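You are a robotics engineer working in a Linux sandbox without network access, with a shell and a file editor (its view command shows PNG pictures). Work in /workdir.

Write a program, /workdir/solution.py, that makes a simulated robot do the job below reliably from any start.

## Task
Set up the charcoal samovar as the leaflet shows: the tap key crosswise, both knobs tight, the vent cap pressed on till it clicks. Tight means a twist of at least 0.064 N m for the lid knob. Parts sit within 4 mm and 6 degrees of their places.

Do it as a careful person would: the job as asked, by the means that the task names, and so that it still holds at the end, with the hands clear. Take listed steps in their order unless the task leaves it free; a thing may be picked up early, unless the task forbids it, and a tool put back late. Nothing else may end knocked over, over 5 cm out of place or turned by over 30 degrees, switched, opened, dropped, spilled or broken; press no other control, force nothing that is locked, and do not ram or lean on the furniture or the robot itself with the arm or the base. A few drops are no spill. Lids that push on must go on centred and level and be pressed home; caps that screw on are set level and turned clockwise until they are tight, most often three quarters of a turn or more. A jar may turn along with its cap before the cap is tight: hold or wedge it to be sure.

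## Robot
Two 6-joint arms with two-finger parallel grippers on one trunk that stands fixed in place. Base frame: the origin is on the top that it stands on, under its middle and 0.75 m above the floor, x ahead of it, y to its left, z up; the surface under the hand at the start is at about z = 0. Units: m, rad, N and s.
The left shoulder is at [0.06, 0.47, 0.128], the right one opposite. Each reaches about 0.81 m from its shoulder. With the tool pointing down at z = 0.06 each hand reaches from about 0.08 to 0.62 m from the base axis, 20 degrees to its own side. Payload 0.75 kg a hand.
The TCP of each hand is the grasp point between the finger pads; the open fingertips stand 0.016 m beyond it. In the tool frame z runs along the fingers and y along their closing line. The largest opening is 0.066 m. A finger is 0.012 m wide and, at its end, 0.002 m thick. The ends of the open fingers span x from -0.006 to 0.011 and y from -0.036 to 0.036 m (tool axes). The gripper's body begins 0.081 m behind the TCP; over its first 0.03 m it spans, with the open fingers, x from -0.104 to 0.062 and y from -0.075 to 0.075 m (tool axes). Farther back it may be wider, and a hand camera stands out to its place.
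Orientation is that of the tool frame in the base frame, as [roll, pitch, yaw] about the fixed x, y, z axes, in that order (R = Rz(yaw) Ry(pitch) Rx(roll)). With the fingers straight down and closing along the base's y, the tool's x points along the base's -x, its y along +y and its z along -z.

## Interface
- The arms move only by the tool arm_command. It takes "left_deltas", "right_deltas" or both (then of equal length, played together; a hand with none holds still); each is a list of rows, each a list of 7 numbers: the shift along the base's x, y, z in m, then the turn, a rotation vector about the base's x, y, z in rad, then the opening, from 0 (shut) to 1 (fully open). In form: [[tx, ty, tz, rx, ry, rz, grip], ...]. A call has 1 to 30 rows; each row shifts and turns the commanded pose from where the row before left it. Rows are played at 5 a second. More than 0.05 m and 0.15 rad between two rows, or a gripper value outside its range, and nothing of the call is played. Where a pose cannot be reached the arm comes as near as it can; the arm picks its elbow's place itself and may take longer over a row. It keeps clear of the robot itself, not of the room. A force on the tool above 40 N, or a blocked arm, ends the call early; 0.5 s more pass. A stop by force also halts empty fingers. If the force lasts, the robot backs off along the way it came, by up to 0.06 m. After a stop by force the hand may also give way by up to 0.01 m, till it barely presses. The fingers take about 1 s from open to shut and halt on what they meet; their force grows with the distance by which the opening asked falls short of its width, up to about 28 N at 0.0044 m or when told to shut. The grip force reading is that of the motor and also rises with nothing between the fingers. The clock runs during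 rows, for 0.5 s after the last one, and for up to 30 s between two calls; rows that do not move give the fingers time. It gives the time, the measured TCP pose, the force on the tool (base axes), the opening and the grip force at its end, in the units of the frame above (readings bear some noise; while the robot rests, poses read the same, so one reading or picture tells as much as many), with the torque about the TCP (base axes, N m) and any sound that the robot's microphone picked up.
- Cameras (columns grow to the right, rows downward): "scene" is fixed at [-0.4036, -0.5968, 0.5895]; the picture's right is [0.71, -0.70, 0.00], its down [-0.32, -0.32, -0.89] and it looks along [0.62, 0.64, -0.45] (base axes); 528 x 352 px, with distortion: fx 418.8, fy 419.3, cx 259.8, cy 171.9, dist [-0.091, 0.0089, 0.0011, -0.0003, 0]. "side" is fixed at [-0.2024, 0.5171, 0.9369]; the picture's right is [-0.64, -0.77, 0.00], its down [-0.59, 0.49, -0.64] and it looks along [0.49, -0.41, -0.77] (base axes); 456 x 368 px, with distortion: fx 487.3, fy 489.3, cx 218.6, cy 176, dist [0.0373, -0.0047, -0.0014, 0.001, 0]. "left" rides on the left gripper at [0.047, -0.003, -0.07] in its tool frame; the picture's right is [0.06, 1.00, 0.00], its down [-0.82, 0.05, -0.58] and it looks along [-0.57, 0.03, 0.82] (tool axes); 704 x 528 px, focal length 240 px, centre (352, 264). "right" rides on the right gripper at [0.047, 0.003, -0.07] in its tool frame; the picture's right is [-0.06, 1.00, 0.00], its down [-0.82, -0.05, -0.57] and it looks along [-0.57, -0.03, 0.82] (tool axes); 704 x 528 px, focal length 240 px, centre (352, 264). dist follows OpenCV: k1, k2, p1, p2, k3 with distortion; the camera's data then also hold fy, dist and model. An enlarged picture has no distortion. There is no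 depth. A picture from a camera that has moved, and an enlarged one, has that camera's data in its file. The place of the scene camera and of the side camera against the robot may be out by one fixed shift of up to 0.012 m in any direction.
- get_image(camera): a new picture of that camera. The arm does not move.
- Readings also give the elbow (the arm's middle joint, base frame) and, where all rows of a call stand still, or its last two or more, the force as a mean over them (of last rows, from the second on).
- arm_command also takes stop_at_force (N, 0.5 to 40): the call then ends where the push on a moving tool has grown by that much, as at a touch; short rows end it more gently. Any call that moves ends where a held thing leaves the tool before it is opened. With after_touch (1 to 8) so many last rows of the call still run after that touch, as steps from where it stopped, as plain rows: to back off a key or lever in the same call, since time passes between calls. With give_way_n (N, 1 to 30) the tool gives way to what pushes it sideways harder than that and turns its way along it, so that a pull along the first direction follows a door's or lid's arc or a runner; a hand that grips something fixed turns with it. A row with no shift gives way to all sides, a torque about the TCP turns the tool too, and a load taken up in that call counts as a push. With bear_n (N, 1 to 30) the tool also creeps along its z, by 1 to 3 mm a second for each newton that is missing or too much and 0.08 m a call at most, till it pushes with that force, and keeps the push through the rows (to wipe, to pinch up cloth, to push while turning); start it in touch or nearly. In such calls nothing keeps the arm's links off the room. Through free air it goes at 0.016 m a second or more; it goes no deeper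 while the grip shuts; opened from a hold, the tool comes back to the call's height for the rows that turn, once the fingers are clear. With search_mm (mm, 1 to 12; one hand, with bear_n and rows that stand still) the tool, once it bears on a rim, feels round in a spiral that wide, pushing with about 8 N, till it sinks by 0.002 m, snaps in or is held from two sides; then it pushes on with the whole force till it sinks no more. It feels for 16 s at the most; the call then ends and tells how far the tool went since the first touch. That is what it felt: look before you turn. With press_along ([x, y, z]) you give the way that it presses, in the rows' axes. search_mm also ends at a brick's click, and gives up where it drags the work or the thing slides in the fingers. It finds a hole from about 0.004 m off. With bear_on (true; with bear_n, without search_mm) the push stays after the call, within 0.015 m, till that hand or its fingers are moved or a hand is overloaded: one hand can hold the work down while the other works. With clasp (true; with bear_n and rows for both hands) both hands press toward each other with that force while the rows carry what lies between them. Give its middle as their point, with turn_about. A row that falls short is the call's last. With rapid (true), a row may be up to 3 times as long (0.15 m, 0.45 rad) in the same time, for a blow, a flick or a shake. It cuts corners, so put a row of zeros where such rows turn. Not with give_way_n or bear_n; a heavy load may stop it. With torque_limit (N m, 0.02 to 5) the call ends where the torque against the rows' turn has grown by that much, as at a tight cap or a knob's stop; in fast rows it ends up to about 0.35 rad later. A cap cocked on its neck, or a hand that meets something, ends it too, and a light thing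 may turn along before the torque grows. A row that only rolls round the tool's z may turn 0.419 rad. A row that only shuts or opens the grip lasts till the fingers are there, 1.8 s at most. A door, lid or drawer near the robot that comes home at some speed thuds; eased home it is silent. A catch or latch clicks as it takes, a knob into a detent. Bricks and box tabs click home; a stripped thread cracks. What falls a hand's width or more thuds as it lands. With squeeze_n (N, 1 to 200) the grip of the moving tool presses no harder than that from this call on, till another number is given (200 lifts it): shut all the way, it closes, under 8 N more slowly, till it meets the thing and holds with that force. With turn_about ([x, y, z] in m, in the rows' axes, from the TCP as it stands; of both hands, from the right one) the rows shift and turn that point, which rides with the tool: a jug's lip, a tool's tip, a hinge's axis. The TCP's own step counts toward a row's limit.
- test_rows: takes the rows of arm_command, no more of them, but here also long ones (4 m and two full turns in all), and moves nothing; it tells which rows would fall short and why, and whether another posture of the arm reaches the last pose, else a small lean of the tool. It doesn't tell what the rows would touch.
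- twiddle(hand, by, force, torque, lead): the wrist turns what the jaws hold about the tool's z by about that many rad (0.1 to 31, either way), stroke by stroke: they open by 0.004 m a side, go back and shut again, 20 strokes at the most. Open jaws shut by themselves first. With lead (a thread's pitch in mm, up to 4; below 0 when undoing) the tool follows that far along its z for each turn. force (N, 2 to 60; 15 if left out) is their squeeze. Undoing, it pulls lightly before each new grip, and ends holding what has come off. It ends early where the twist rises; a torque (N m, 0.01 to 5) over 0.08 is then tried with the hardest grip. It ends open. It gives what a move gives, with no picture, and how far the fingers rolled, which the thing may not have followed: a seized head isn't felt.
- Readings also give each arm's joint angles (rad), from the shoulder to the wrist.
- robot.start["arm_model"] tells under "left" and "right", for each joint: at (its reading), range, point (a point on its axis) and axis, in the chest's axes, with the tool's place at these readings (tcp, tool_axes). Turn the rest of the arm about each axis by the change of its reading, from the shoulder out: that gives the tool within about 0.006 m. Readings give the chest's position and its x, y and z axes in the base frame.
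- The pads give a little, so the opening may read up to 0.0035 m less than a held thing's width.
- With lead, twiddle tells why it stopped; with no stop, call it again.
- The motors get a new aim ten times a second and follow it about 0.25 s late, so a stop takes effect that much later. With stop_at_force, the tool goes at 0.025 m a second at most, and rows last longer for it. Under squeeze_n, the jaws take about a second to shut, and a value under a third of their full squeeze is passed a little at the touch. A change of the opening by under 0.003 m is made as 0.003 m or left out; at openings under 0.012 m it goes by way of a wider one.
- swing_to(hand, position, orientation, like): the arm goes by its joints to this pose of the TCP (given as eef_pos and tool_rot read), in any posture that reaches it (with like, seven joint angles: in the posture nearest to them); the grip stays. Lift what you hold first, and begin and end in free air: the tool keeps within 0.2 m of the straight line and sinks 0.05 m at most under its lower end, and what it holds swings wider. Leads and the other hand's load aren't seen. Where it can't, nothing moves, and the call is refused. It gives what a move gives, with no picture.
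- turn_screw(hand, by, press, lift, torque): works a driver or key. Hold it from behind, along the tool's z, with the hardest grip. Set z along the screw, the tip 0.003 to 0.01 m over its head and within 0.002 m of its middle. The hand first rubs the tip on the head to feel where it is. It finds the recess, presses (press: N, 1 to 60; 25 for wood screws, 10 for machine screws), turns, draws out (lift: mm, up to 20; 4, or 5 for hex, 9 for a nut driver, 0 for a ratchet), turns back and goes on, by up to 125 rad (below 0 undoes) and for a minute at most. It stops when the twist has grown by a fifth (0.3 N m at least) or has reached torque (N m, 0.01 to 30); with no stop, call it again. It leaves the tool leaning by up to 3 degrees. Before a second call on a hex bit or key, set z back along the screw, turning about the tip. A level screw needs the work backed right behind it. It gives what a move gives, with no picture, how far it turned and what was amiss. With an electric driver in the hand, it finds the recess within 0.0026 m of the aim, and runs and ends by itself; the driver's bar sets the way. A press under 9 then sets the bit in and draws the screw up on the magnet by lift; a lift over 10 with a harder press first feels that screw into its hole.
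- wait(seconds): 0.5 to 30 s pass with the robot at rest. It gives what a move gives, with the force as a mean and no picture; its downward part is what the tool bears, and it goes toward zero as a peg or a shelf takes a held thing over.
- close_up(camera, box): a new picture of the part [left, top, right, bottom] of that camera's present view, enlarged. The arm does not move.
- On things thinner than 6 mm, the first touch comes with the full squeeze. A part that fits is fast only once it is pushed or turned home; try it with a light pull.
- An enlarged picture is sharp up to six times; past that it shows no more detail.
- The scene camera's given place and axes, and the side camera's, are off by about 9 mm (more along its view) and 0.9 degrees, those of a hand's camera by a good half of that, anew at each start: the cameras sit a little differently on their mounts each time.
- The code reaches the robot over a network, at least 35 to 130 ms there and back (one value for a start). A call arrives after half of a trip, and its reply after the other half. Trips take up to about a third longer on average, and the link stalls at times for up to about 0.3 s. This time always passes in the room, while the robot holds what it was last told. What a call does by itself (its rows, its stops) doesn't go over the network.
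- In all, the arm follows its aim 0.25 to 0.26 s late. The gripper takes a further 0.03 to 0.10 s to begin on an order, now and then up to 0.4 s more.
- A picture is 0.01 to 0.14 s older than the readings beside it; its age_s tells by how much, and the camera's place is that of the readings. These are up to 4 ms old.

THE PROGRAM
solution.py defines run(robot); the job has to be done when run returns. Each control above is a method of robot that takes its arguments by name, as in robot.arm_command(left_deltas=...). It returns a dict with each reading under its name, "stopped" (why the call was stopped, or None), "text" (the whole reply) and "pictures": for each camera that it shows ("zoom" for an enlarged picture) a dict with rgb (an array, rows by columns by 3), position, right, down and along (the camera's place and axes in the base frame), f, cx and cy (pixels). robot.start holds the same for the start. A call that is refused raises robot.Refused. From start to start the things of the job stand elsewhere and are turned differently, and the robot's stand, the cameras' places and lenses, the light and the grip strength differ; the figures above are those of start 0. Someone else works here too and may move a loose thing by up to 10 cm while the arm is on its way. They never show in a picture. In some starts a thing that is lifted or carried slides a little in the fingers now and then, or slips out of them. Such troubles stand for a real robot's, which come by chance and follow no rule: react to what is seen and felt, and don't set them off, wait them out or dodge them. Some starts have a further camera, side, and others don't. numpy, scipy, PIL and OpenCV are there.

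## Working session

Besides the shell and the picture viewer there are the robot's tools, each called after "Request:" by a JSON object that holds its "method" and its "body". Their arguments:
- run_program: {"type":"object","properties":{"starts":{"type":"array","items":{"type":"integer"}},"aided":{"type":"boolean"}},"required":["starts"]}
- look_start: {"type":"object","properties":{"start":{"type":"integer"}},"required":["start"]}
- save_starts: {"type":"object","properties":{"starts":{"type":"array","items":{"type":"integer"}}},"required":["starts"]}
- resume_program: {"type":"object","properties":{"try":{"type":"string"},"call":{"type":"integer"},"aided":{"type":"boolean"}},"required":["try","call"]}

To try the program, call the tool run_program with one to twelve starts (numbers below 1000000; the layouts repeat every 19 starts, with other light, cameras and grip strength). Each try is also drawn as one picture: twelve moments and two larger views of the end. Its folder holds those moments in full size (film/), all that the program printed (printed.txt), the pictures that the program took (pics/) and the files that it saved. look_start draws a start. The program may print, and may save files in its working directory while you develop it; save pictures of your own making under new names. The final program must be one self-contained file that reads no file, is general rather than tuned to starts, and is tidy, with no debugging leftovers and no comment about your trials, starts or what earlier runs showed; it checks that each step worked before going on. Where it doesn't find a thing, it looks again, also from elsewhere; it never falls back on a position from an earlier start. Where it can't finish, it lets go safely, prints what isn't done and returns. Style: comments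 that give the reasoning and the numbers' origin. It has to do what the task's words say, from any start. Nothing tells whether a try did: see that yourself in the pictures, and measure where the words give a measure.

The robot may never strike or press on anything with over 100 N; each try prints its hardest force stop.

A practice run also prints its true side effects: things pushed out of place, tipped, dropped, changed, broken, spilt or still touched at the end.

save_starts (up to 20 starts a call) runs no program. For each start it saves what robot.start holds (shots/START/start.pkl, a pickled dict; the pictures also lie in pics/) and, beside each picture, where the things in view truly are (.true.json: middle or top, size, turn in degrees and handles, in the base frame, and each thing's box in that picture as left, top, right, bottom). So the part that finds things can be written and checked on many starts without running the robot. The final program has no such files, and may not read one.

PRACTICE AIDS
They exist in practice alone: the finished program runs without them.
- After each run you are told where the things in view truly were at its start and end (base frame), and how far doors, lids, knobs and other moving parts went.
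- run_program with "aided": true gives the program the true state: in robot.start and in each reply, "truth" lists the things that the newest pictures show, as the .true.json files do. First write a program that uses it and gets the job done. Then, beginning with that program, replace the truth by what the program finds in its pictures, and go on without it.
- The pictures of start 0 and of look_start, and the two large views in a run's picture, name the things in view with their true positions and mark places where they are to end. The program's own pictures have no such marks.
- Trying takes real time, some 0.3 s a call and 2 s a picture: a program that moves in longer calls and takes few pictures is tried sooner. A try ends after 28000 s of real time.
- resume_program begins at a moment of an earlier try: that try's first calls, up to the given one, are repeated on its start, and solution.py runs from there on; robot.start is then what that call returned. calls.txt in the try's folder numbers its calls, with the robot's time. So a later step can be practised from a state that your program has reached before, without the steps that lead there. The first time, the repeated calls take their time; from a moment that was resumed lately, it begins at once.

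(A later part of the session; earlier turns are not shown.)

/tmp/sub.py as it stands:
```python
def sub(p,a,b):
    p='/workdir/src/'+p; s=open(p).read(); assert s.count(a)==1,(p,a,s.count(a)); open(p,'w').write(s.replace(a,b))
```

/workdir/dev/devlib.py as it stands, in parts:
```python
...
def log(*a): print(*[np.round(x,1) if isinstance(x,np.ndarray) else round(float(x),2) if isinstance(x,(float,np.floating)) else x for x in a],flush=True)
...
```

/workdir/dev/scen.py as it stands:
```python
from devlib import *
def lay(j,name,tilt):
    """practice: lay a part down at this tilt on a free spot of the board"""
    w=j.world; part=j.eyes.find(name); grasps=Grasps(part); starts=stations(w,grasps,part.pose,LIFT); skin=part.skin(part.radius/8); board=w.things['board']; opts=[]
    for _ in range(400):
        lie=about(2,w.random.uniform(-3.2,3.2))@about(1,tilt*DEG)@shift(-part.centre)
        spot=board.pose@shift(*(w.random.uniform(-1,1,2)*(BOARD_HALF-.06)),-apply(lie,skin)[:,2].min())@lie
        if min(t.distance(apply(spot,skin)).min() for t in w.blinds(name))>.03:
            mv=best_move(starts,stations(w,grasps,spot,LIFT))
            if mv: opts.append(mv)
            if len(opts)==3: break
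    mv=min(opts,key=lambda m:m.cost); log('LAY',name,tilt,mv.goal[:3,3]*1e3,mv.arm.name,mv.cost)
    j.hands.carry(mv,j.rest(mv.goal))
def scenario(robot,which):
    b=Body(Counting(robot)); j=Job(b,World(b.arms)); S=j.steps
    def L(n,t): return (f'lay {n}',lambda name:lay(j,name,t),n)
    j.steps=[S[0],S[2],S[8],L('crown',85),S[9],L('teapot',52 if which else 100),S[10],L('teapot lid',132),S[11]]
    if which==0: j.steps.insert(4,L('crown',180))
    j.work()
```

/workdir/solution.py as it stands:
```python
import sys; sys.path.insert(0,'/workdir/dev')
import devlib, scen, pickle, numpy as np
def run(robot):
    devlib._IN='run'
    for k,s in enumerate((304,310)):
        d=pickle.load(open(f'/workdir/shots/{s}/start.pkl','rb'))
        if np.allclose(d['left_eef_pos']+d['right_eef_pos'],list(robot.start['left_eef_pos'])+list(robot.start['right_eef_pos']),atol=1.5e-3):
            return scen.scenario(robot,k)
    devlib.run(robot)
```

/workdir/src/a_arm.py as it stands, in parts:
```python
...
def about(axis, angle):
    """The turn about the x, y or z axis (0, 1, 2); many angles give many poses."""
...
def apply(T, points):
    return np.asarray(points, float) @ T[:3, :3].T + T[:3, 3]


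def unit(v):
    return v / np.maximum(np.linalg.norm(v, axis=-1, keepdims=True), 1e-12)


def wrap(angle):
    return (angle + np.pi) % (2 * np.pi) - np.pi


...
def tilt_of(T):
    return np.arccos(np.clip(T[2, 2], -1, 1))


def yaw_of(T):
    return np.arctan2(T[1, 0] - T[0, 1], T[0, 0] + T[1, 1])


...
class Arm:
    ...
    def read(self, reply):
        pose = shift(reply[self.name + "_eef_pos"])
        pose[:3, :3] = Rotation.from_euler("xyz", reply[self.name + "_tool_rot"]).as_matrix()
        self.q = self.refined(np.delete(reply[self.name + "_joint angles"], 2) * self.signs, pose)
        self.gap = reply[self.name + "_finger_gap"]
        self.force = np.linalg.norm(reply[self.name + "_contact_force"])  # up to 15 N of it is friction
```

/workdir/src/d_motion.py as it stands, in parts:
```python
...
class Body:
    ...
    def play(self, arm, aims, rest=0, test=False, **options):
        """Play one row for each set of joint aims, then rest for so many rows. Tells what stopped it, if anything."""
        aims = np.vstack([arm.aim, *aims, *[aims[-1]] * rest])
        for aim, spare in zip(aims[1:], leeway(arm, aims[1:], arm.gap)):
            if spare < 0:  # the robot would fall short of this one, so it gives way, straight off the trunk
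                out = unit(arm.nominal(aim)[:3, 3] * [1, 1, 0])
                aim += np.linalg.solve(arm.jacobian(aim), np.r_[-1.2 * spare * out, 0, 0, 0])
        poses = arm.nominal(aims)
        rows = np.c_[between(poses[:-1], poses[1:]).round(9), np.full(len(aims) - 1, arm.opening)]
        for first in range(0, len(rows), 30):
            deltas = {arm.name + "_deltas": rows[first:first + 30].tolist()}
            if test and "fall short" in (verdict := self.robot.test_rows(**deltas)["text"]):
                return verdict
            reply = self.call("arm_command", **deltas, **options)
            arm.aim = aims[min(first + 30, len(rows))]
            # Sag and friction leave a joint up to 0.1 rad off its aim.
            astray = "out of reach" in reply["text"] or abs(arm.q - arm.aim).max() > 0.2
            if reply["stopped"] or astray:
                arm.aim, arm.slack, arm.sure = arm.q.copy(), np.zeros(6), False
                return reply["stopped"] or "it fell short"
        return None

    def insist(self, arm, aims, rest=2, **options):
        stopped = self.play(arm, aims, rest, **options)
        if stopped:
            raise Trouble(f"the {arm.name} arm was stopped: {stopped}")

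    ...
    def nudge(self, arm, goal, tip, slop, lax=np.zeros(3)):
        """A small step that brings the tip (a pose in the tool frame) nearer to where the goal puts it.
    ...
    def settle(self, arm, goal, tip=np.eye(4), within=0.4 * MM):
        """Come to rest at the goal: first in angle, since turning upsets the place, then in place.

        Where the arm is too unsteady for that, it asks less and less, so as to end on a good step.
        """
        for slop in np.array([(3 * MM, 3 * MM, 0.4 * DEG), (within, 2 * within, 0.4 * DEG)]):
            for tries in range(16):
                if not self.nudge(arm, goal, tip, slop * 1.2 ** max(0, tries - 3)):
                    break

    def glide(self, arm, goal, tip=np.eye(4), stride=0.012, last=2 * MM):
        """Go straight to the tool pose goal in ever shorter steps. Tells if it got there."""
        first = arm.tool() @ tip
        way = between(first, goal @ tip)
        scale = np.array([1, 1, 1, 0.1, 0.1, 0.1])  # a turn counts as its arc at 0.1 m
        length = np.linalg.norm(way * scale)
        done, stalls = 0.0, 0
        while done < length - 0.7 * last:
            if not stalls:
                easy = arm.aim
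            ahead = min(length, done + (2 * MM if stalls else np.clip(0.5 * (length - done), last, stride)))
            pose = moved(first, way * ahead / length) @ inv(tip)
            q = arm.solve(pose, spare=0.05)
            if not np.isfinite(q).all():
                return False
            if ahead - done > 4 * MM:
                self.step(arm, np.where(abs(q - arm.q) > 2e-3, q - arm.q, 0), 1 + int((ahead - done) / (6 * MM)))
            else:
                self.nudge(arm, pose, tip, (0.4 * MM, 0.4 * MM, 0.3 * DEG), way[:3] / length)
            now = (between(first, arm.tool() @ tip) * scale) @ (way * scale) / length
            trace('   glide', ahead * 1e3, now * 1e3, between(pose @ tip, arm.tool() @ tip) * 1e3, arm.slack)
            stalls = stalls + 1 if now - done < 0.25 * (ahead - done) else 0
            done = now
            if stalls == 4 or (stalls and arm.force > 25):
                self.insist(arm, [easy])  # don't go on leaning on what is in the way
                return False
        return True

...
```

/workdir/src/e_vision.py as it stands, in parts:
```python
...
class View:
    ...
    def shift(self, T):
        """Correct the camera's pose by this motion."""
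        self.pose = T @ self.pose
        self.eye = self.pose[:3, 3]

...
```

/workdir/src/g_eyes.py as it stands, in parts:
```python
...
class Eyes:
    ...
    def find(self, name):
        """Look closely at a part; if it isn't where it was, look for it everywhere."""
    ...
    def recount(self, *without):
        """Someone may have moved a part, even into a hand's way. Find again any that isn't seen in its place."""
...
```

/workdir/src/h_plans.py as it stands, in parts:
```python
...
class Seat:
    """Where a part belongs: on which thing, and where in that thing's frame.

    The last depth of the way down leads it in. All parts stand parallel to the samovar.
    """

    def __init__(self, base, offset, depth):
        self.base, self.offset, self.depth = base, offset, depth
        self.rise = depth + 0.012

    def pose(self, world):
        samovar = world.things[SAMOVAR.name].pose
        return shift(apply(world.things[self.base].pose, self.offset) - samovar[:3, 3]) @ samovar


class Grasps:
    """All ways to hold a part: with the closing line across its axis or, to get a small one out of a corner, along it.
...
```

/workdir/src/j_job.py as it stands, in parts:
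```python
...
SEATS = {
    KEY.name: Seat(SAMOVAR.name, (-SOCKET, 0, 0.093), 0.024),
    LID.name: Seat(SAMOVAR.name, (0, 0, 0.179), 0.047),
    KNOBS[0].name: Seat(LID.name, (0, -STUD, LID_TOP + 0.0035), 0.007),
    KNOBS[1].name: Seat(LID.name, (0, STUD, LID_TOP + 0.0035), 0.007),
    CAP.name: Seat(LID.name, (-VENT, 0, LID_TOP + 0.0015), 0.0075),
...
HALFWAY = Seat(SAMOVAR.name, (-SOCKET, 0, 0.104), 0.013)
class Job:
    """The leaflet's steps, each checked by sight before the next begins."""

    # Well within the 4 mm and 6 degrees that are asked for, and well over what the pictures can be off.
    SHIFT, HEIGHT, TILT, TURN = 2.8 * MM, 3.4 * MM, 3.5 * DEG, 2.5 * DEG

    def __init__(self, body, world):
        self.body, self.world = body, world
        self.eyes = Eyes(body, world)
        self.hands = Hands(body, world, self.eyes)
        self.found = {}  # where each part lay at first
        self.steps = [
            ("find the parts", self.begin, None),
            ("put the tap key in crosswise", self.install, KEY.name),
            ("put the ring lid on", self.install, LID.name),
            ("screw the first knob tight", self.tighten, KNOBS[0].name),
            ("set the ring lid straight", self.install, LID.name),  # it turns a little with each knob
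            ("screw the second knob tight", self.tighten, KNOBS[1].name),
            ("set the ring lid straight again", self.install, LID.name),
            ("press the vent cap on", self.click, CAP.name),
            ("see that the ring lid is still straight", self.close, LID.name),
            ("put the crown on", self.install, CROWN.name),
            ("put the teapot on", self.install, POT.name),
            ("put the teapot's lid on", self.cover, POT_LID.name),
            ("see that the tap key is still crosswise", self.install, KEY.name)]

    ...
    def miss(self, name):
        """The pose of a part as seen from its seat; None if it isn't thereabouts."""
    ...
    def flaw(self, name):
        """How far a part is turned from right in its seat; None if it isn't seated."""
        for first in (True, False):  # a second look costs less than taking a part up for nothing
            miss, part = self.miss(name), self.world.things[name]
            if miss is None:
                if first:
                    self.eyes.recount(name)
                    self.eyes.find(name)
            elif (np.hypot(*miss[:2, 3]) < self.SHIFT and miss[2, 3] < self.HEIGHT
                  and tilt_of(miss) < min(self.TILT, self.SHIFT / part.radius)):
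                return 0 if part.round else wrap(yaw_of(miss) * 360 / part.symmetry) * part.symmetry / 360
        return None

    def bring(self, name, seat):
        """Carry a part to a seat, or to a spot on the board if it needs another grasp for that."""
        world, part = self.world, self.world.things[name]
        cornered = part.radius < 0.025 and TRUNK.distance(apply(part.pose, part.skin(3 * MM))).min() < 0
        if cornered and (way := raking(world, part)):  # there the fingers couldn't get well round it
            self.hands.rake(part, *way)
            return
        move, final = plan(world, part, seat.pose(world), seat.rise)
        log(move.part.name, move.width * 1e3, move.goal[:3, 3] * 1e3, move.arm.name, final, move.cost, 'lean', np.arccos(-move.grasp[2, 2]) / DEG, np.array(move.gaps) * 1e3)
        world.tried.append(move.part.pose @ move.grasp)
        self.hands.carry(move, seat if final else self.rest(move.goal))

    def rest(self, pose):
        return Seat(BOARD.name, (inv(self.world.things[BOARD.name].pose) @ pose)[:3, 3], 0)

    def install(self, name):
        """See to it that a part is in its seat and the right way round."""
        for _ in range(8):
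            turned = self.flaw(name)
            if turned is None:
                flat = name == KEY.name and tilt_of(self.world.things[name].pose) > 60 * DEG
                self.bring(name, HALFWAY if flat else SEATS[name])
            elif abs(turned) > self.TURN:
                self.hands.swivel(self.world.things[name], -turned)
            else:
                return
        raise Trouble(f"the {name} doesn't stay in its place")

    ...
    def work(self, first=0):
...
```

```bash
cd /workdir; cp -r src /tmp/src_bak8; cat > /tmp/e4.py <<'EOF'
import sys; sys.path.insert(0,'/tmp')
from sub import sub
sub('d_motion.py','''            # Sag and friction leave a joint up to 0.1 rad off its aim.
            astray = "out of reach" in reply["text"] or abs(arm.q - arm.aim).max() > 0.2
''','''            # Sag and friction leave a joint up to 0.1 rad off its aim; a nearly straight elbow makes more of them.
            astray = "out of reach" in reply["text"] or (abs(arm.q - arm.aim) > [0.2, 0.25, 0.4, 0.2, 0.25, 0.2]).any()
            log('  lag', self.robot.n, (arm.q - arm.aim) * 100, arm.q * 100) if abs(arm.q - arm.aim).max() > 0.15 and not reply["stopped"] else 0  # DEV
''')
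sub('d_motion.py','''            for tries in range(16):
                if not self.nudge(arm, goal, tip, slop * 1.2 ** max(0, tries - 3)):
                    break
''','''            for tries in range(16):
                if not self.nudge(arm, goal, tip, slop * 1.2 ** max(0, tries - 3)):
                    break
                if arm.force > 30:  # more than friction shows: it has met something
                    log('  settle met', self.robot.n, arm.force)
                    return self.insist(arm, [easy])
''')
sub('d_motion.py','''        """
        for slop in np.array([(3 * MM''','''        """
        easy = arm.aim
        for slop in np.array([(3 * MM''')
sub('h_plans.py','''    The last depth of the way down leads it in. All parts stand parallel to the samovar.
    """

    def __init__(self, base, offset, depth):
        self.base, self.offset, self.depth = base, offset, depth
        self.rise = depth + 0.012

    def pose(self, world):
        samovar = world.things[SAMOVAR.name].pose
        return shift(apply(world.things[self.base].pose, self.offset) - samovar[:3, 3]) @ samovar
''','''    The last depth of the way down leads it in. All parts stand parallel to the samovar.
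    """

    def __init__(self, base, offset, depth, aside=(0, 0)):
        self.base, self.offset, self.depth = base, offset, depth
        self.aside = aside  # within the seat's play, along the samovar's x and y
        self.rise = depth + 0.012

    def pose(self, world):
        samovar = world.things[SAMOVAR.name].pose
        place = apply(world.things[self.base].pose, self.offset)
        return shift(place - samovar[:3, 3]) @ samovar @ shift(*self.aside, 0)
''')
sub('j_job.py','''        self.found = {}  # where each part lay at first
''','''        self.found = {}    # where each part lay at first
        self.offsets = {}  # how far each seated part stands from its place on the samovar (x, y)
''')
sub('j_job.py','''            if miss is None:
                if first:
                    self.eyes.recount(name)
                    self.eyes.find(name)
            elif (np.hypot(*miss[:2, 3]) < self.SHIFT and miss[2, 3] < self.HEIGHT
                  and tilt_of(miss) < min(self.TILT, self.SHIFT / part.radius)):
                return 0 if part.round else wrap(yaw_of(miss) * 360 / part.symmetry) * part.symmetry / 360
        return None
''','''            if miss is None:
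                if first:
                    self.eyes.recount(name)
                    self.eyes.find(name)
                continue
            own = (apply(miss, part.centre) - part.centre)[:2]  # a fit is surest of the middle
            self.offsets[name] = own + self.offsets.get(SEATS[name].base, 0)
            log(' offsets', own * 1e3, self.offsets[name] * 1e3)
            if (max(np.hypot(*own), np.hypot(*self.offsets[name])) < self.SHIFT and miss[2, 3] < self.HEIGHT
                    and tilt_of(miss) < min(self.TILT, self.SHIFT / part.radius)):
                return 0 if part.round else wrap(yaw_of(miss) * 360 / part.symmetry) * part.symmetry / 360
        return None

    def seat(self, name):
        """Where to aim with a part. The play of crown, teapot and its lid adds up to 4.5 mm, so these make up for it."""
        seat = SEATS[name]
        if name == KEY.name and tilt_of(self.world.things[name].pose) > 60 * DEG:
            return HALFWAY
        if seat.base in (CROWN.name, POT.name):
            below = self.offsets[seat.base]
            return Seat(seat.base, seat.offset, seat.depth, -unit(below) * min(np.hypot(*below) / 2, 0.8 * MM))
        return seat
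''')
sub('j_job.py','''                flat = name == KEY.name and tilt_of(self.world.things[name].pose) > 60 * DEG
                self.bring(name, HALFWAY if flat else SEATS[name])
''','''                self.bring(name, self.seat(name))
''')
sub('j_job.py','SHIFT, HEIGHT, TILT, TURN = 2.8 * MM,','SHIFT, HEIGHT, TILT, TURN = 3 * MM,')
EOF
python3 /tmp/e4.py; sed -n '/def flaw/,/def bring/p' src/j_job.py
```

```text
    def flaw(self, name):
        """How far a part is turned from right in its seat; None if it isn't seated."""
        for first in (True, False):  # a second look costs less than taking a part up for nothing
            miss, part = self.miss(name), self.world.things[name]
            if miss is None:
                if first:
                    self.eyes.recount(name)
                    self.eyes.find(name)
                continue
            own = (apply(miss, part.centre) - part.centre)[:2]  # a fit is surest of the middle
            self.offsets[name] = own + self.offsets.get(SEATS[name].base, 0)
            log(' offsets', own * 1e3, self.offsets[name] * 1e3)
            if (max(np.hypot(*own), np.hypot(*self.offsets[name])) < self.SHIFT and miss[2, 3] < self.HEIGHT
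                    and tilt_of(miss) < min(self.TILT, self.SHIFT / part.radius)):
                return 0 if part.round else wrap(yaw_of(miss) * 360 / part.symmetry) * part.symmetry / 360
        return None

    def seat(self, name):
        """Where to aim with a part. The play of crown, teapot and its lid adds up to 4.5 mm, so these make up for it."""
        seat = SEATS[name]
        if name == KEY.name and tilt_of(self.world.things[name].pose) > 60 * DEG:
            return HALFWAY
        if seat.base in (CROWN.name, POT.name):
            below = self.offsets[seat.base]
            return Seat(seat.base, seat.offset, seat.depth, -unit(below) * min(np.hypot(*below) / 2, 0.8 * MM))
        return seat

    def bring(self, name, seat):
```

```bash
cd /workdir; cat > /tmp/e5.py <<'EOF'
import sys; sys.path.insert(0,'/tmp')
from sub import sub
sub('j_job.py','''        self.found = {}    # where each part lay at first
        self.offsets = {}  # how far each seated part stands from its place on the samovar (x, y)
''','''        self.found = {}  # where each part lay at first
        # How far these stand off the samovar's axis (x, y). With the teapot lid's, their play adds up to 4.5 mm.
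        self.offsets = {CROWN.name: np.zeros(2), POT.name: np.zeros(2)}
''')
sub('j_job.py','''            self.offsets[name] = own + self.offsets.get(SEATS[name].base, 0)
            log(' offsets', own * 1e3, self.offsets[name] * 1e3)
            if (max(np.hypot(*own), np.hypot(*self.offsets[name])) < self.SHIFT and miss[2, 3] < self.HEIGHT
''','''            total = own + self.offsets.get(SEATS[name].base, 0)
            if name in self.offsets:
                self.offsets[name] = total
            log(' offsets', own * 1e3, total * 1e3)
            if (max(np.hypot(*own), np.hypot(*total)) < self.SHIFT and miss[2, 3] < self.HEIGHT
''')
sub('j_job.py','''        """Where to aim with a part. The play of crown, teapot and its lid adds up to 4.5 mm, so these make up for it."""
        seat = SEATS[name]
        if name == KEY.name and tilt_of(self.world.things[name].pose) > 60 * DEG:
            return HALFWAY
        if seat.base in (CROWN.name, POT.name):
            below = self.offsets[seat.base]
            return Seat(seat.base, seat.offset, seat.depth, -unit(below) * min(np.hypot(*below) / 2, 0.8 * MM))
        return seat
''','''        """Where to aim with a part: it uses some of its play to make up for the offset of what it stands on."""
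        if name == KEY.name and tilt_of(self.world.things[name].pose) > 60 * DEG:
            return HALFWAY
        seat = SEATS[name]
        below = self.offsets.get(seat.base, np.zeros(2))
        return Seat(seat.base, seat.offset, seat.depth, -unit(below) * min(np.hypot(*below) / 2, 0.8 * MM))
''')
EOF
python3 /tmp/e5.py; cat build.py; python3 build.py /tmp/sol_v3.py; python3 -m pyflakes /tmp/sol_v3.py 2>/dev/null | head; awk 'length>120' /tmp/sol_v3.py | head; grep -h -E "^check (ring lid|first knob|second knob|vent cap|tap key)" runs/053_start{191,307,308,309,312,316,318,320}/log.txt | awk '{print}' | sort | cut -c1-70 | awk 'NR%2==0' | head -70
```

```text
"""Concatenate src/*.py into one file without the development lines."""
import glob,re,sys,ast
out=[]
for f in sorted(glob.glob('/workdir/src/*.py')):
    for line in open(f).read().split('\n')[:-1]:
        if re.match(r'\s*(log|trace|keep|save)\(',line) or line.endswith('# DEV'): continue
        out.append(line.rstrip())
s='\n'.join(out)+'\n'
for a,b in (("Body(Counting(robot))","Body(robot)"),("def work(self, first=0):","def work(self):"),("in list(enumerate(self.steps))[first:]:","in enumerate(self.steps):")):
    assert s.count(a)==1,a
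    s=s.replace(a,b)
ast.parse(s)
open(sys.argv[1] if len(sys.argv)>1 else '/workdir/solution.py','w').write(s)
print(len(s.split('\n')),'lines')
2161 lines
check first knob [ 0.   0.1 -0.2] 0.18 0
check first knob [ 0.   0.1 -3.4] 0.31 0
check first knob [ 0.   0.2 -0.2] 0.69 0
check first knob [-0.   0.  -3.4] 0.21 0
check first knob [-0.   0.1 -3.3] 0.43 0
check first knob [-0.   0.1 -3.6] 0.85 0
check first knob [-0.  -0.  -0.2] 0.56 0
check first knob [-0. -0. -0.] 0.27 0
check ring lid [ 0.1 -1.4  0.6] 0.25 0.23
check ring lid [ 0.6 -0.9  0.3] 0.05 -1.0
check ring lid [ 0.8 -0.5  2.4] 0.15 1.46
check ring lid [ 1.   0.7 -0.5] 0.73 -0.59
check ring lid [-0.1  1.2  0.8] 0.28 1.98
check ring lid [-0.3  0.6  0.5] 0.16 -0.04
check ring lid [-0.4  1.   0.5] 0.25 2.24
check ring lid [-0.5  0.3  0.6] 0.52 0.96
check ring lid [-0.5  1.6  0. ] 0.77 1.79
check ring lid [-0.7  1.   0.5] 0.12 -1.07
check ring lid [-0.9  0.7 -0.1] 0.38 -0.43
check ring lid [-1.2 -0.4  0.8] 0.43 -4.41
check ring lid [-1.3 -0.2  0.3] 0.28 -0.85
check ring lid [0.  1.  0.5] 0.29 -3.91
check ring lid [0.2 1.  0.4] 0.07 -0.68
check ring lid [0.4 1.5 1.5] 0.43 4.15
check ring lid [0.7 0.3 0.4] 0.26 0.18
check ring lid [0.9 0.8 2.1] 0.89 0.15
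check second knob [ 0.  -0.1 -0. ] 0.22 0
check second knob [ 0.  -0.1 -0.1] 0.55 0
check second knob [ 0.  -0.1 -3.4] 0.33 0
check second knob [ 0.  -0.2 -3.4] 0.49 0
check second knob [-0.   0.  -0.1] 0.63 0
check second knob [-0.  -0.  -3.3] 0.27 0
check second knob [-0.  -0.1 -0.1] 0.47 0
check second knob [-0.  -0.1 -3.4] 0.34 0
check tap key [ 0.2  0.6 -2.1] 0.58 1.72
check tap key [ 0.3  0.3 -1.5] 0.96 0.77
check tap key [-0.  -0.   0.9] 0.78 -22.96
check tap key [-0.2  0.4  0.1] 0.17 0.67
check tap key [-0.2 -0.2 -1.5] 0.86 -3.29
check tap key [-0.3 -0.8 -1.5] 0.82 0.03
check tap key [-0.4 -0.5 -1.6] 0.65 0.98
check tap key [-0.7  0.2 -1.2] 0.74 178.47
check tap key [-0.9 -0.2 -1.6] 0.47 -179.82
check vent cap [-0.4 -0.  -0.2] 0.17 0
check vent cap [-0.6 -0.  -0. ] 0.43 0
check vent cap [-0.7 -0.  -0.2] 0.39 0
check vent cap [-0.8  0.  -0.3] 0.34 0
```

```bash
cd /workdir; python3 - <<'EOF'
s=open('dev/scen.py').read()
s=s.replace("grasps=Grasps(part);","grasps=Grasps(part.at(about(1,np.pi))); grasps.part=part;")
s=s.replace("    mv=min(opts","    if not opts: log('NO LAY',name,tilt); return\n    mv=min(opts")
s=s[:s.index("    j.steps=")]+"    j.steps=[S[0],S[2],S[8],L('crown',85),L('crown',180),S[9],S[10],L('teapot lid',115),S[11]]\n    j.work()\n"
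open('dev/scen.py','w').write(s)
EOF
sed -i 's/enumerate((304,310))/enumerate((310,))/' solution.py; python3 -c "import solution"
```

```text
(no output)
```

Request:
{"method": "run_program", "body": {"starts": [310,399,401,406,408,409,410,412,414,416]}}

```text
start 310: the program ran to its end; ended at 1334 s after 742 calls; force stops 0; side effects: none; picture: runs/054_start310/film.png
truly, at the start (base frame, m): tap key middle [0.18, 0.15, 0.041], turned -90.0 degrees; ring lid middle [0.335, 0.247, 0.023], turned -90.0 degrees; samovar crown middle [0.189, 0.298, 0.028], turned 27.0 degrees; small teapot middle [0.337, -0.28, 0.046], turned 177.0 degrees; small teapot lid middle [0.168, -0.196, 0.024], turned -161.0 degrees; lid knob middle [0.234, -0.132, 0.02], turned 94.0 degrees; lid knob middle [0.132, -0.13, 0.02], turned 85.0 degrees; steam vent cap middle [0.138, 0.186, 0.016], turned -132.0 degrees; charcoal samovar middle [0.269, 0.025, 0.125], turned -90.0 degrees; tea board middle [0.275, 0.025, 0.017], turned -90.0 degrees; charcoal samovar leaflet middle [0.537, 0.309, 0.133], turned -90.0 degrees
truly, at the end (base frame, m): tap key middle [0.18, 0.15, 0.041], turned -90.0 degrees; ring lid middle [0.309, 0.026, 0.202], turned -89.0 degrees; samovar crown middle [0.311, 0.025, 0.236], turned 63.0 degrees; small teapot middle [0.31, 0.024, 0.286], turned -89.0 degrees; small teapot lid middle [0.311, 0.023, 0.332], turned 97.0 degrees; lid knob middle [0.234, -0.132, 0.02], turned 94.0 degrees; lid knob middle [0.132, -0.13, 0.02], turned 85.0 degrees; steam vent cap middle [0.138, 0.186, 0.016], turned -132.0 degrees; charcoal samovar leaflet middle [0.537, 0.309, 0.133], turned -90.0 degrees
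Mishap: the left arm has no clear way

start 399: the program ran to its end; ended at 3310 s after 1895 calls; force stops 0; side effects: none; picture: runs/054_start399/film.png
truly, at the start (base frame, m): tap key middle [0.225, 0.125, 0.039], turned -117.0 degrees; ring lid middle [0.335, 0.197, 0.023], turned -90.0 degrees; samovar crown middle [0.198, 0.25, 0.028], turned -17.0 degrees; small teapot middle [0.359, -0.255, 0.046], turned 51.0 degrees; small teapot lid middle [0.169, -0.298, 0.024], turned -36.0 degrees; lid knob middle [0.223, -0.223, 0.021], turned -19.0 degrees; lid knob middle [0.145, -0.211, 0.021], turned 110.0 degrees; steam vent cap middle [0.118, 0.107, 0.01], turned -134.0 degrees; charcoal samovar middle [0.269, -0.025, 0.125], turned -90.0 degrees; tea board middle [0.275, -0.025, 0.017], turned -90.0 degrees; charcoal samovar leaflet middle [0.539, 0.28, 0.133], turned -91.0 degrees; scrap tray middle [0.035, 0.645, 0.014], turned -90.0 degrees
truly, at the end (base frame, m): tap key middle [0.191, -0.025, 0.131], turned 91.0 degrees; ring lid middle [0.311, -0.027, 0.202], turned -89.0 degrees; samovar crown middle [0.311, -0.028, 0.236], turned -91.0 degrees; small teapot middle [0.31, -0.027, 0.286], turned -90.0 degrees; small teapot lid middle [0.313, -0.028, 0.335], turned -127.0 degrees; lid knob middle [0.312, -0.081, 0.214], turned -113.0 degrees; lid knob middle [0.311, 0.027, 0.214], turned 105.0 degrees; steam vent cap middle [0.259, -0.028, 0.209], turned -173.0 degrees; charcoal samovar leaflet middle [0.539, 0.28, 0.133], turned -91.0 degrees; scrap tray middle [0.035, 0.645, 0.014], turned -90.0 degrees
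Mishap: the left arm was stopped: stopped in row 6 (left hand): the held thing left the tool; the commanded pose is now the measured one
Mishap: the right arm was stopped: right hand would fall short: row 1 (row 1: the arm is stretched; short by 0.017 m and 0.017 rad; another posture of the arm
Mishap: the right arm was stopped: right hand would fall short: row 1 (row 1: the arm is stretched; short by 0.018 m and 0.017 rad; another posture of the arm
Mishap: the right arm was stopped: right hand would fall short: row 1 (row 1: the arm is stretched; short by 0.018 m and 0.017 rad; another posture of the arm
Mishap: the right arm was stopped: right hand would fall short: row 1 (row 1: the arm is stretched; short by 0.018 m and 0.017 rad; another posture of the arm
Mishap: the right arm was stopped: right hand would fall short: row 1 (row 1: the arm is stretched; short by 0.018 m and 0.017 rad; another posture of the arm
Mishap: the right arm was stopped: right hand would fall short: row 1 (row 1: the arm is stretched; short by 0.017 m and 0.017 rad; another posture of the arm
Not done: put the teapot's lid on; see that the tap key is still crosswise

start 401: the program ran to its end; ended at 2519 s after 1470 calls; force stops 0; side effects: none; picture: runs/054_start401/film.png
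truly, at the start (base frame, m): tap key middle [0.18, 0.2, 0.041], turned -90.0 degrees; ring lid middle [0.344, 0.338, 0.023], turned -96.0 degrees; samovar crown middle [0.19, 0.342, 0.028], turned -156.0 degrees; small teapot middle [0.383, -0.186, 0.046], turned 135.0 degrees; small teapot lid middle [0.147, -0.245, 0.021], turned -175.0 degrees; lid knob middle [0.0, -0.146, 0.013], turned 32.0 degrees; lid knob middle [0.165, -0.08, 0.024], turned -90.0 degrees; steam vent cap middle [0.24, -0.113, 0.017], turned 2.0 degrees; charcoal samovar middle [0.269, 0.075, 0.125], turned -90.0 degrees; tea board middle [0.275, 0.075, 0.017], turned -90.0 degrees; charcoal samovar leaflet middle [0.542, 0.381, 0.133], turned -90.0 degrees
truly, at the end (base frame, m): tap key middle [0.192, 0.078, 0.131], turned -91.0 degrees; ring lid middle [0.311, 0.079, 0.202], turned -88.0 degrees; samovar crown middle [0.311, 0.079, 0.236], turned 98.0 degrees; small teapot middle [0.31, 0.079, 0.286], turned -90.0 degrees; small teapot lid middle [0.311, 0.08, 0.332], turned 66.0 degrees; lid knob middle [0.313, 0.025, 0.214], turned 128.0 degrees; lid knob middle [0.309, 0.133, 0.214], turned 1.0 degrees; steam vent cap middle [0.259, 0.077, 0.209], turned 138.0 degrees; charcoal samovar leaflet middle [0.542, 0.381, 0.133], turned -90.0 degrees; charcoal samovar middle [0.271, 0.079, 0.125], turned -90.0 degrees
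Mishap: the right arm was stopped: right hand would fall short: row 1 (row 1: the arm is stretched; short by 0.012 m and 0.017 rad; another posture of the arm
Mishap: the right arm was stopped: right hand would fall short: row 1 (row 1: the arm is stretched; short by 0.012 m and 0.0 rad; another posture of the arm r
Mishap: the right arm was stopped: right hand would fall short: row 1 (row 1: the arm is stretched; short by 0.012 m and 0.017 rad; another posture of the arm
Mishap: the right arm was stopped: right hand would fall short: row 1 (row 1: the arm is stretched; short by 0.011 m and 0.0 rad; another posture of the arm r
Mishap: the right arm was stopped: right hand would fall short: row 1 (row 1: the arm is stretched; short by 0.012 m and 0.0 rad; another posture of the arm r
Mishap: the right arm was stopped: right hand would fall short: row 1 (row 1: the arm is stretched; short by 0.011 m and 0.0 rad; another posture of the arm r
Not done: put the teapot's lid on; see that the tap key is still crosswise

start 406: the program ran to its end; ended at 2538 s after 1469 calls; force stops 0; side effects: none; picture: runs/054_start406/film.png
truly, at the start (base frame, m): tap key middle [0.223, 0.175, 0.039], turned -54.0 degrees; ring lid middle [0.343, 0.27, 0.023], turned -7.0 degrees; samovar crown middle [0.162, 0.318, 0.028], turned -153.0 degrees; small teapot middle [0.309, -0.235, 0.046], turned -114.0 degrees; small teapot lid middle [0.171, -0.225, 0.024], turned 8.0 degrees; lid knob middle [0.165, -0.07, 0.024], turned -90.0 degrees; lid knob middle [0.053, -0.151, 0.013], turned 5.0 degrees; steam vent cap middle [0.225, -0.1, 0.019], turned -90.0 degrees; charcoal samovar middle [0.269, 0.025, 0.125], turned -90.0 degrees; tea board middle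 [0.275, 0.025, 0.017], turned -90.0 degrees; charcoal samovar leaflet middle [0.539, 0.295, 0.133], turned -90.0 degrees
truly, at the end (base frame, m): tap key middle [0.19, 0.023, 0.131], turned -89.0 degrees; ring lid middle [0.311, 0.024, 0.202], turned -89.0 degrees; samovar crown middle [0.148, 0.369, 0.029], turned -158.0 degrees; small teapot middle [0.309, -0.236, 0.046], turned -114.0 degrees; small teapot lid middle [0.172, -0.226, 0.024], turned 8.0 degrees; lid knob middle [0.311, 0.078, 0.214], turned -133.0 degrees; lid knob middle [0.312, -0.03, 0.214], turned -58.0 degrees; steam vent cap middle [0.259, 0.023, 0.209], turned -91.0 degrees; charcoal samovar leaflet middle [0.539, 0.295, 0.133], turned -90.0 degrees
Mishap: the left arm was stopped: stopped in row 6 (left hand): the held thing left the tool; the commanded pose is now the measured one
Mishap: no grasp takes the crown to its place
Mishap: no grasp takes the crown to its place
Mishap: no grasp takes the crown to its place
Mishap: no grasp takes the crown to its place
Mishap: no grasp takes the crown to its place
Not done: put the crown on; put the teapot on; put the teapot's lid on; see that the tap key is still crosswise

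start 408: the program ran to its end; ended at 2929 s after 1684 calls; force stops 0; side effects: none; picture: runs/054_start408/film.png
truly, at the start (base frame, m): tap key middle [0.196, 0.184, 0.039], turned -14.0 degrees; ring lid middle [0.344, 0.329, 0.023], turned -84.0 degrees; samovar crown middle [0.112, 0.3, 0.025], turned -111.0 degrees; small teapot middle [0.365, -0.191, 0.046], turned 40.0 degrees; small teapot lid middle [0.129, -0.249, 0.024], turned -88.0 degrees; lid knob middle [0.127, 0.165, 0.02], turned -46.0 degrees; lid knob middle [0.094, -0.106, 0.013], turned -48.0 degrees; steam vent cap middle [0.112, -0.015, 0.011], turned 154.0 degrees; charcoal samovar middle [0.269, 0.025, 0.125], turned -90.0 degrees; tea board middle [0.275, 0.025, 0.017], turned -90.0 degrees; charcoal samovar leaflet middle [0.54, 0.325, 0.133], turned -90.0 degrees
truly, at the end (base frame, m): tap key middle [0.191, 0.026, 0.131], turned 91.0 degrees; ring lid middle [0.311, 0.027, 0.202], turned -90.0 degrees; samovar crown middle [0.311, 0.026, 0.236], turned 41.0 degrees; small teapot middle [0.311, 0.024, 0.286], turned -91.0 degrees; small teapot lid middle [0.311, 0.024, 0.332], turned -176.0 degrees; lid knob middle [0.311, 0.081, 0.214], turned 102.0 degrees; lid knob middle [0.311, -0.027, 0.214], turned 158.0 degrees; steam vent cap middle [0.259, 0.027, 0.21], turned 72.0 degrees; charcoal samovar leaflet middle [0.54, 0.325, 0.133], turned -90.0 degrees
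Mishap: the right arm has no clear way
Mishap: the right arm was stopped: stopped in row 15 (right hand): the held thing left the tool; the commanded pose is now the measured one
Mishap: the right arm can't reach there

start 409: the program ran to its end; ended at 3206 s after 1931 calls; force stops 0; side effects: none; picture: runs/054_start409/film.png
truly, at the start (base frame, m): tap key middle [0.268, 0.235, 0.039], turned 150.0 degrees; ring lid middle [0.385, 0.297, 0.023], turned -90.0 degrees; samovar crown middle [0.187, 0.385, 0.025], turned -122.0 degrees; small teapot middle [0.459, -0.138, 0.046], turned -173.0 degrees; small teapot lid middle [0.288, -0.185, 0.024], turned -173.0 degrees; lid knob middle [0.169, -0.024, 0.015], turned 169.0 degrees; lid knob middle [0.2, -0.111, 0.021], turned 45.0 degrees; steam vent cap middle [0.249, -0.127, 0.017], turned 147.0 degrees; charcoal samovar middle [0.319, 0.075, 0.125], turned -90.0 degrees; tea board middle [0.325, 0.075, 0.017], turned -90.0 degrees; charcoal samovar leaflet middle [0.596, 0.398, 0.133], turned -90.0 degrees
truly, at the end (base frame, m): tap key middle [0.242, 0.079, 0.131], turned 89.0 degrees; ring lid middle [0.363, 0.078, 0.202], turned -90.0 degrees; samovar crown middle [0.361, 0.08, 0.236], turned 91.0 degrees; small teapot middle [0.361, 0.079, 0.286], turned -89.0 degrees; small teapot lid middle [0.362, 0.08, 0.332], turned 143.0 degrees; lid knob middle [0.363, 0.132, 0.214], turned 67.0 degrees; lid knob middle [0.363, 0.024, 0.214], turned -146.0 degrees; steam vent cap middle [0.311, 0.078, 0.209], turned -152.0 degrees; charcoal samovar middle [0.321, 0.079, 0.125], turned -90.0 degrees; charcoal samovar leaflet middle [0.596, 0.398, 0.133], turned -90.0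 degrees
Mishap: the tap key doesn't go in

start 410: the program ran to its end; ended at 2929 s after 1708 calls; force stops 0; side effects: none; picture: runs/054_start410/film.png
truly, at the start (base frame, m): tap key middle [0.239, 0.189, 0.039], turned -23.0 degrees; ring lid middle [0.385, 0.247, 0.023], turned -90.0 degrees; samovar crown middle [0.215, 0.347, 0.025], turned 12.0 degrees; small teapot middle [0.454, -0.236, 0.046], turned 49.0 degrees; small teapot lid middle [0.186, -0.281, 0.024], turned 179.0 degrees; lid knob middle [0.271, -0.134, 0.021], turned 6.0 degrees; lid knob middle [0.066, -0.167, 0.013], turned -177.0 degrees; steam vent cap middle [0.221, -0.112, 0.017], turned -96.0 degrees; charcoal samovar middle [0.319, 0.025, 0.125], turned -90.0 degrees; tea board middle [0.325, 0.025, 0.017], turned -90.0 degrees; charcoal samovar leaflet middle [0.591, 0.331, 0.133], turned -90.0 degrees
truly, at the end (base frame, m): tap key middle [0.243, 0.026, 0.131], turned -90.0 degrees; ring lid middle [0.363, 0.025, 0.202], turned -90.0 degrees; samovar crown middle [0.362, 0.026, 0.236], turned -138.0 degrees; small teapot middle [0.362, 0.025, 0.286], turned -89.0 degrees; small teapot lid middle [0.362, 0.025, 0.332], turned 29.0 degrees; lid knob middle [0.363, 0.079, 0.214], turned 104.0 degrees; lid knob middle [0.364, -0.029, 0.214], turned 129.0 degrees; steam vent cap middle [0.311, 0.024, 0.21], turned 152.0 degrees; charcoal samovar leaflet middle [0.591, 0.331, 0.133], turned -90.0 degrees; scrap tray middle [0.085, 0.695, 0.014], turned -90.0 degrees
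Mishap: the left arm was stopped: stopped in row 8 (left hand): the held thing left the tool; the commanded pose is now the measured one
Mishap: the right arm was stopped: stopped in row 8 (right hand): the held thing left the tool; the commanded pose is now the measured one

start 412: the program ran to its end; ended at 2815 s after 1630 calls; force stops 0; side effects: none; picture: runs/054_start412/film.png
truly, at the start (base frame, m): tap key middle [0.241, 0.199, 0.039], turned 43.0 degrees; ring lid middle [0.347, 0.34, 0.022], turned -113.0 degrees; samovar crown middle [0.178, 0.267, 0.028], turned 81.0 degrees; small teapot middle [0.401, -0.248, 0.046], turned -10.0 degrees; small teapot lid middle [0.235, -0.273, 0.024], turned 127.0 degrees; lid knob middle [0.177, 0.148, 0.021], turned 95.0 degrees; lid knob middle [0.295, -0.155, 0.021], turned 30.0 degrees; steam vent cap middle [0.249, -0.151, 0.017], turned 4.0 degrees; charcoal samovar middle [0.319, 0.025, 0.125], turned -90.0 degrees; tea board middle [0.325, 0.025, 0.017], turned -90.0 degrees; charcoal samovar leaflet middle [0.59, 0.325, 0.133], turned -90.0 degrees
truly, at the end (base frame, m): tap key middle [0.223, 0.046, 0.131], turned -95.0 degrees; ring lid middle [0.342, 0.036, 0.202], turned -93.0 degrees; samovar crown middle [0.342, 0.038, 0.236], turned -3.0 degrees; small teapot middle [0.341, 0.038, 0.286], turned -94.0 degrees; small teapot lid middle [0.34, 0.039, 0.332], turned 172.0 degrees; lid knob middle [0.345, 0.09, 0.214], turned 98.0 degrees; lid knob middle [0.339, -0.018, 0.214], turned -74.0 degrees; steam vent cap middle [0.29, 0.039, 0.209], turned 138.0 degrees; charcoal samovar leaflet middle [0.59, 0.325, 0.133], turned -90.0 degrees; scrap tray middle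 [0.085, 0.695, 0.014], turned -90.0 degrees
Mishap: the samovar is no longer where it was

start 414: the program ran to its end; ended at 3063 s after 1678 calls; force stops 0; side effects: none; picture: runs/054_start414/film.png
truly, at the start (base frame, m): tap key middle [0.18, 0.176, 0.041], turned 18.0 degrees; ring lid middle [0.296, 0.316, 0.023], turned -34.0 degrees; samovar crown middle [0.127, 0.257, 0.028], turned 162.0 degrees; small teapot middle [0.385, -0.19, 0.046], turned -111.0 degrees; small teapot lid middle [0.209, -0.226, 0.024], turned -117.0 degrees; lid knob middle [0.054, -0.03, 0.012], turned 66.0 degrees; lid knob middle [0.2, -0.129, 0.021], turned 14.0 degrees; steam vent cap middle [0.236, -0.111, 0.017], turned -82.0 degrees; charcoal samovar middle [0.269, 0.025, 0.125], turned -90.0 degrees; tea board middle [0.275, 0.025, 0.017], turned -90.0 degrees; charcoal samovar leaflet middle [0.54, 0.325, 0.133], turned -90.0 degrees
truly, at the end (base frame, m): tap key middle [0.191, 0.025, 0.131], turned 92.0 degrees; ring lid middle [0.312, 0.024, 0.202], turned -89.0 degrees; samovar crown middle [0.31, 0.024, 0.236], turned 89.0 degrees; small teapot middle [0.309, 0.023, 0.286], turned -90.0 degrees; small teapot lid middle [0.31, 0.023, 0.332], turned 48.0 degrees; lid knob middle [0.312, 0.078, 0.214], turned -37.0 degrees; lid knob middle [0.313, -0.03, 0.214], turned -78.0 degrees; steam vent cap middle [0.26, 0.024, 0.209], turned -154.0 degrees; charcoal samovar leaflet middle [0.54, 0.325, 0.133], turned -90.0 degrees

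start 416: the program ran to its end; ended at 2551 s after 1499 calls; force stops 0; side effects: none; picture: runs/054_start416/film.png
truly, at the start (base frame, m): tap key middle [0.262, 0.224, 0.039], turned -169.0 degrees; ring lid middle [0.392, 0.387, 0.022], turned -83.0 degrees; samovar crown middle [0.219, 0.326, 0.028], turned 45.0 degrees; small teapot middle [0.321, -0.209, 0.046], turned -176.0 degrees; small teapot lid middle [0.186, -0.195, 0.024], turned -128.0 degrees; lid knob middle [0.279, -0.064, 0.021], turned -63.0 degrees; lid knob middle [0.294, -0.114, 0.021], turned 41.0 degrees; steam vent cap middle [0.158, 0.04, 0.011], turned 157.0 degrees; charcoal samovar middle [0.319, 0.075, 0.125], turned -90.0 degrees; tea board middle [0.325, 0.075, 0.017], turned -90.0 degrees; charcoal samovar leaflet middle [0.593, 0.372, 0.133], turned -91.0 degrees
truly, at the end (base frame, m): tap key middle [0.242, 0.078, 0.131], turned -90.0 degrees; ring lid middle [0.362, 0.079, 0.202], turned -88.0 degrees; samovar crown middle [0.362, 0.079, 0.236], turned -43.0 degrees; small teapot middle [0.361, 0.077, 0.286], turned -89.0 degrees; small teapot lid middle [0.188, -0.193, 0.024], turned -128.0 degrees; lid knob middle [0.361, 0.133, 0.214], turned 86.0 degrees; lid knob middle [0.364, 0.025, 0.214], turned -61.0 degrees; steam vent cap middle [0.311, 0.078, 0.209], turned 170.0 degrees; charcoal samovar leaflet middle [0.593, 0.372, 0.133], turned -91.0 degrees; charcoal samovar middle [0.321, 0.078, 0.125], turned -90.0 degrees
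Mishap: the right arm was stopped: right hand would fall short: row 1 (row 1: the arm is stretched; short by 0.015 m and 0.035 rad; another posture of the arm
Mishap: the right arm was stopped: right hand would fall short: row 1 (row 1: the arm is stretched; short by 0.015 m and 0.017 rad; another posture of the arm
Mishap: the right arm was stopped: right hand would fall short: row 1 (row 1: the arm is stretched; short by 0.015 m and 0.017 rad; another posture of the arm
Mishap: the right arm was stopped: right hand would fall short: row 1 (row 1: the arm is stretched; short by 0.015 m and 0.017 rad; another posture of the arm
Mishap: the right arm was stopped: right hand would fall short: row 1 (row 1: the arm is stretched; short by 0.014 m and 0.017 rad; another posture of the arm
Mishap: the right arm was stopped: right hand would fall short: row 1 (row 1: the arm is stretched; short by 0.015 m and 0.017 rad; another posture of the arm
Not done: put the teapot on; put the teapot's lid on; see that the tap key is still crosswise
```

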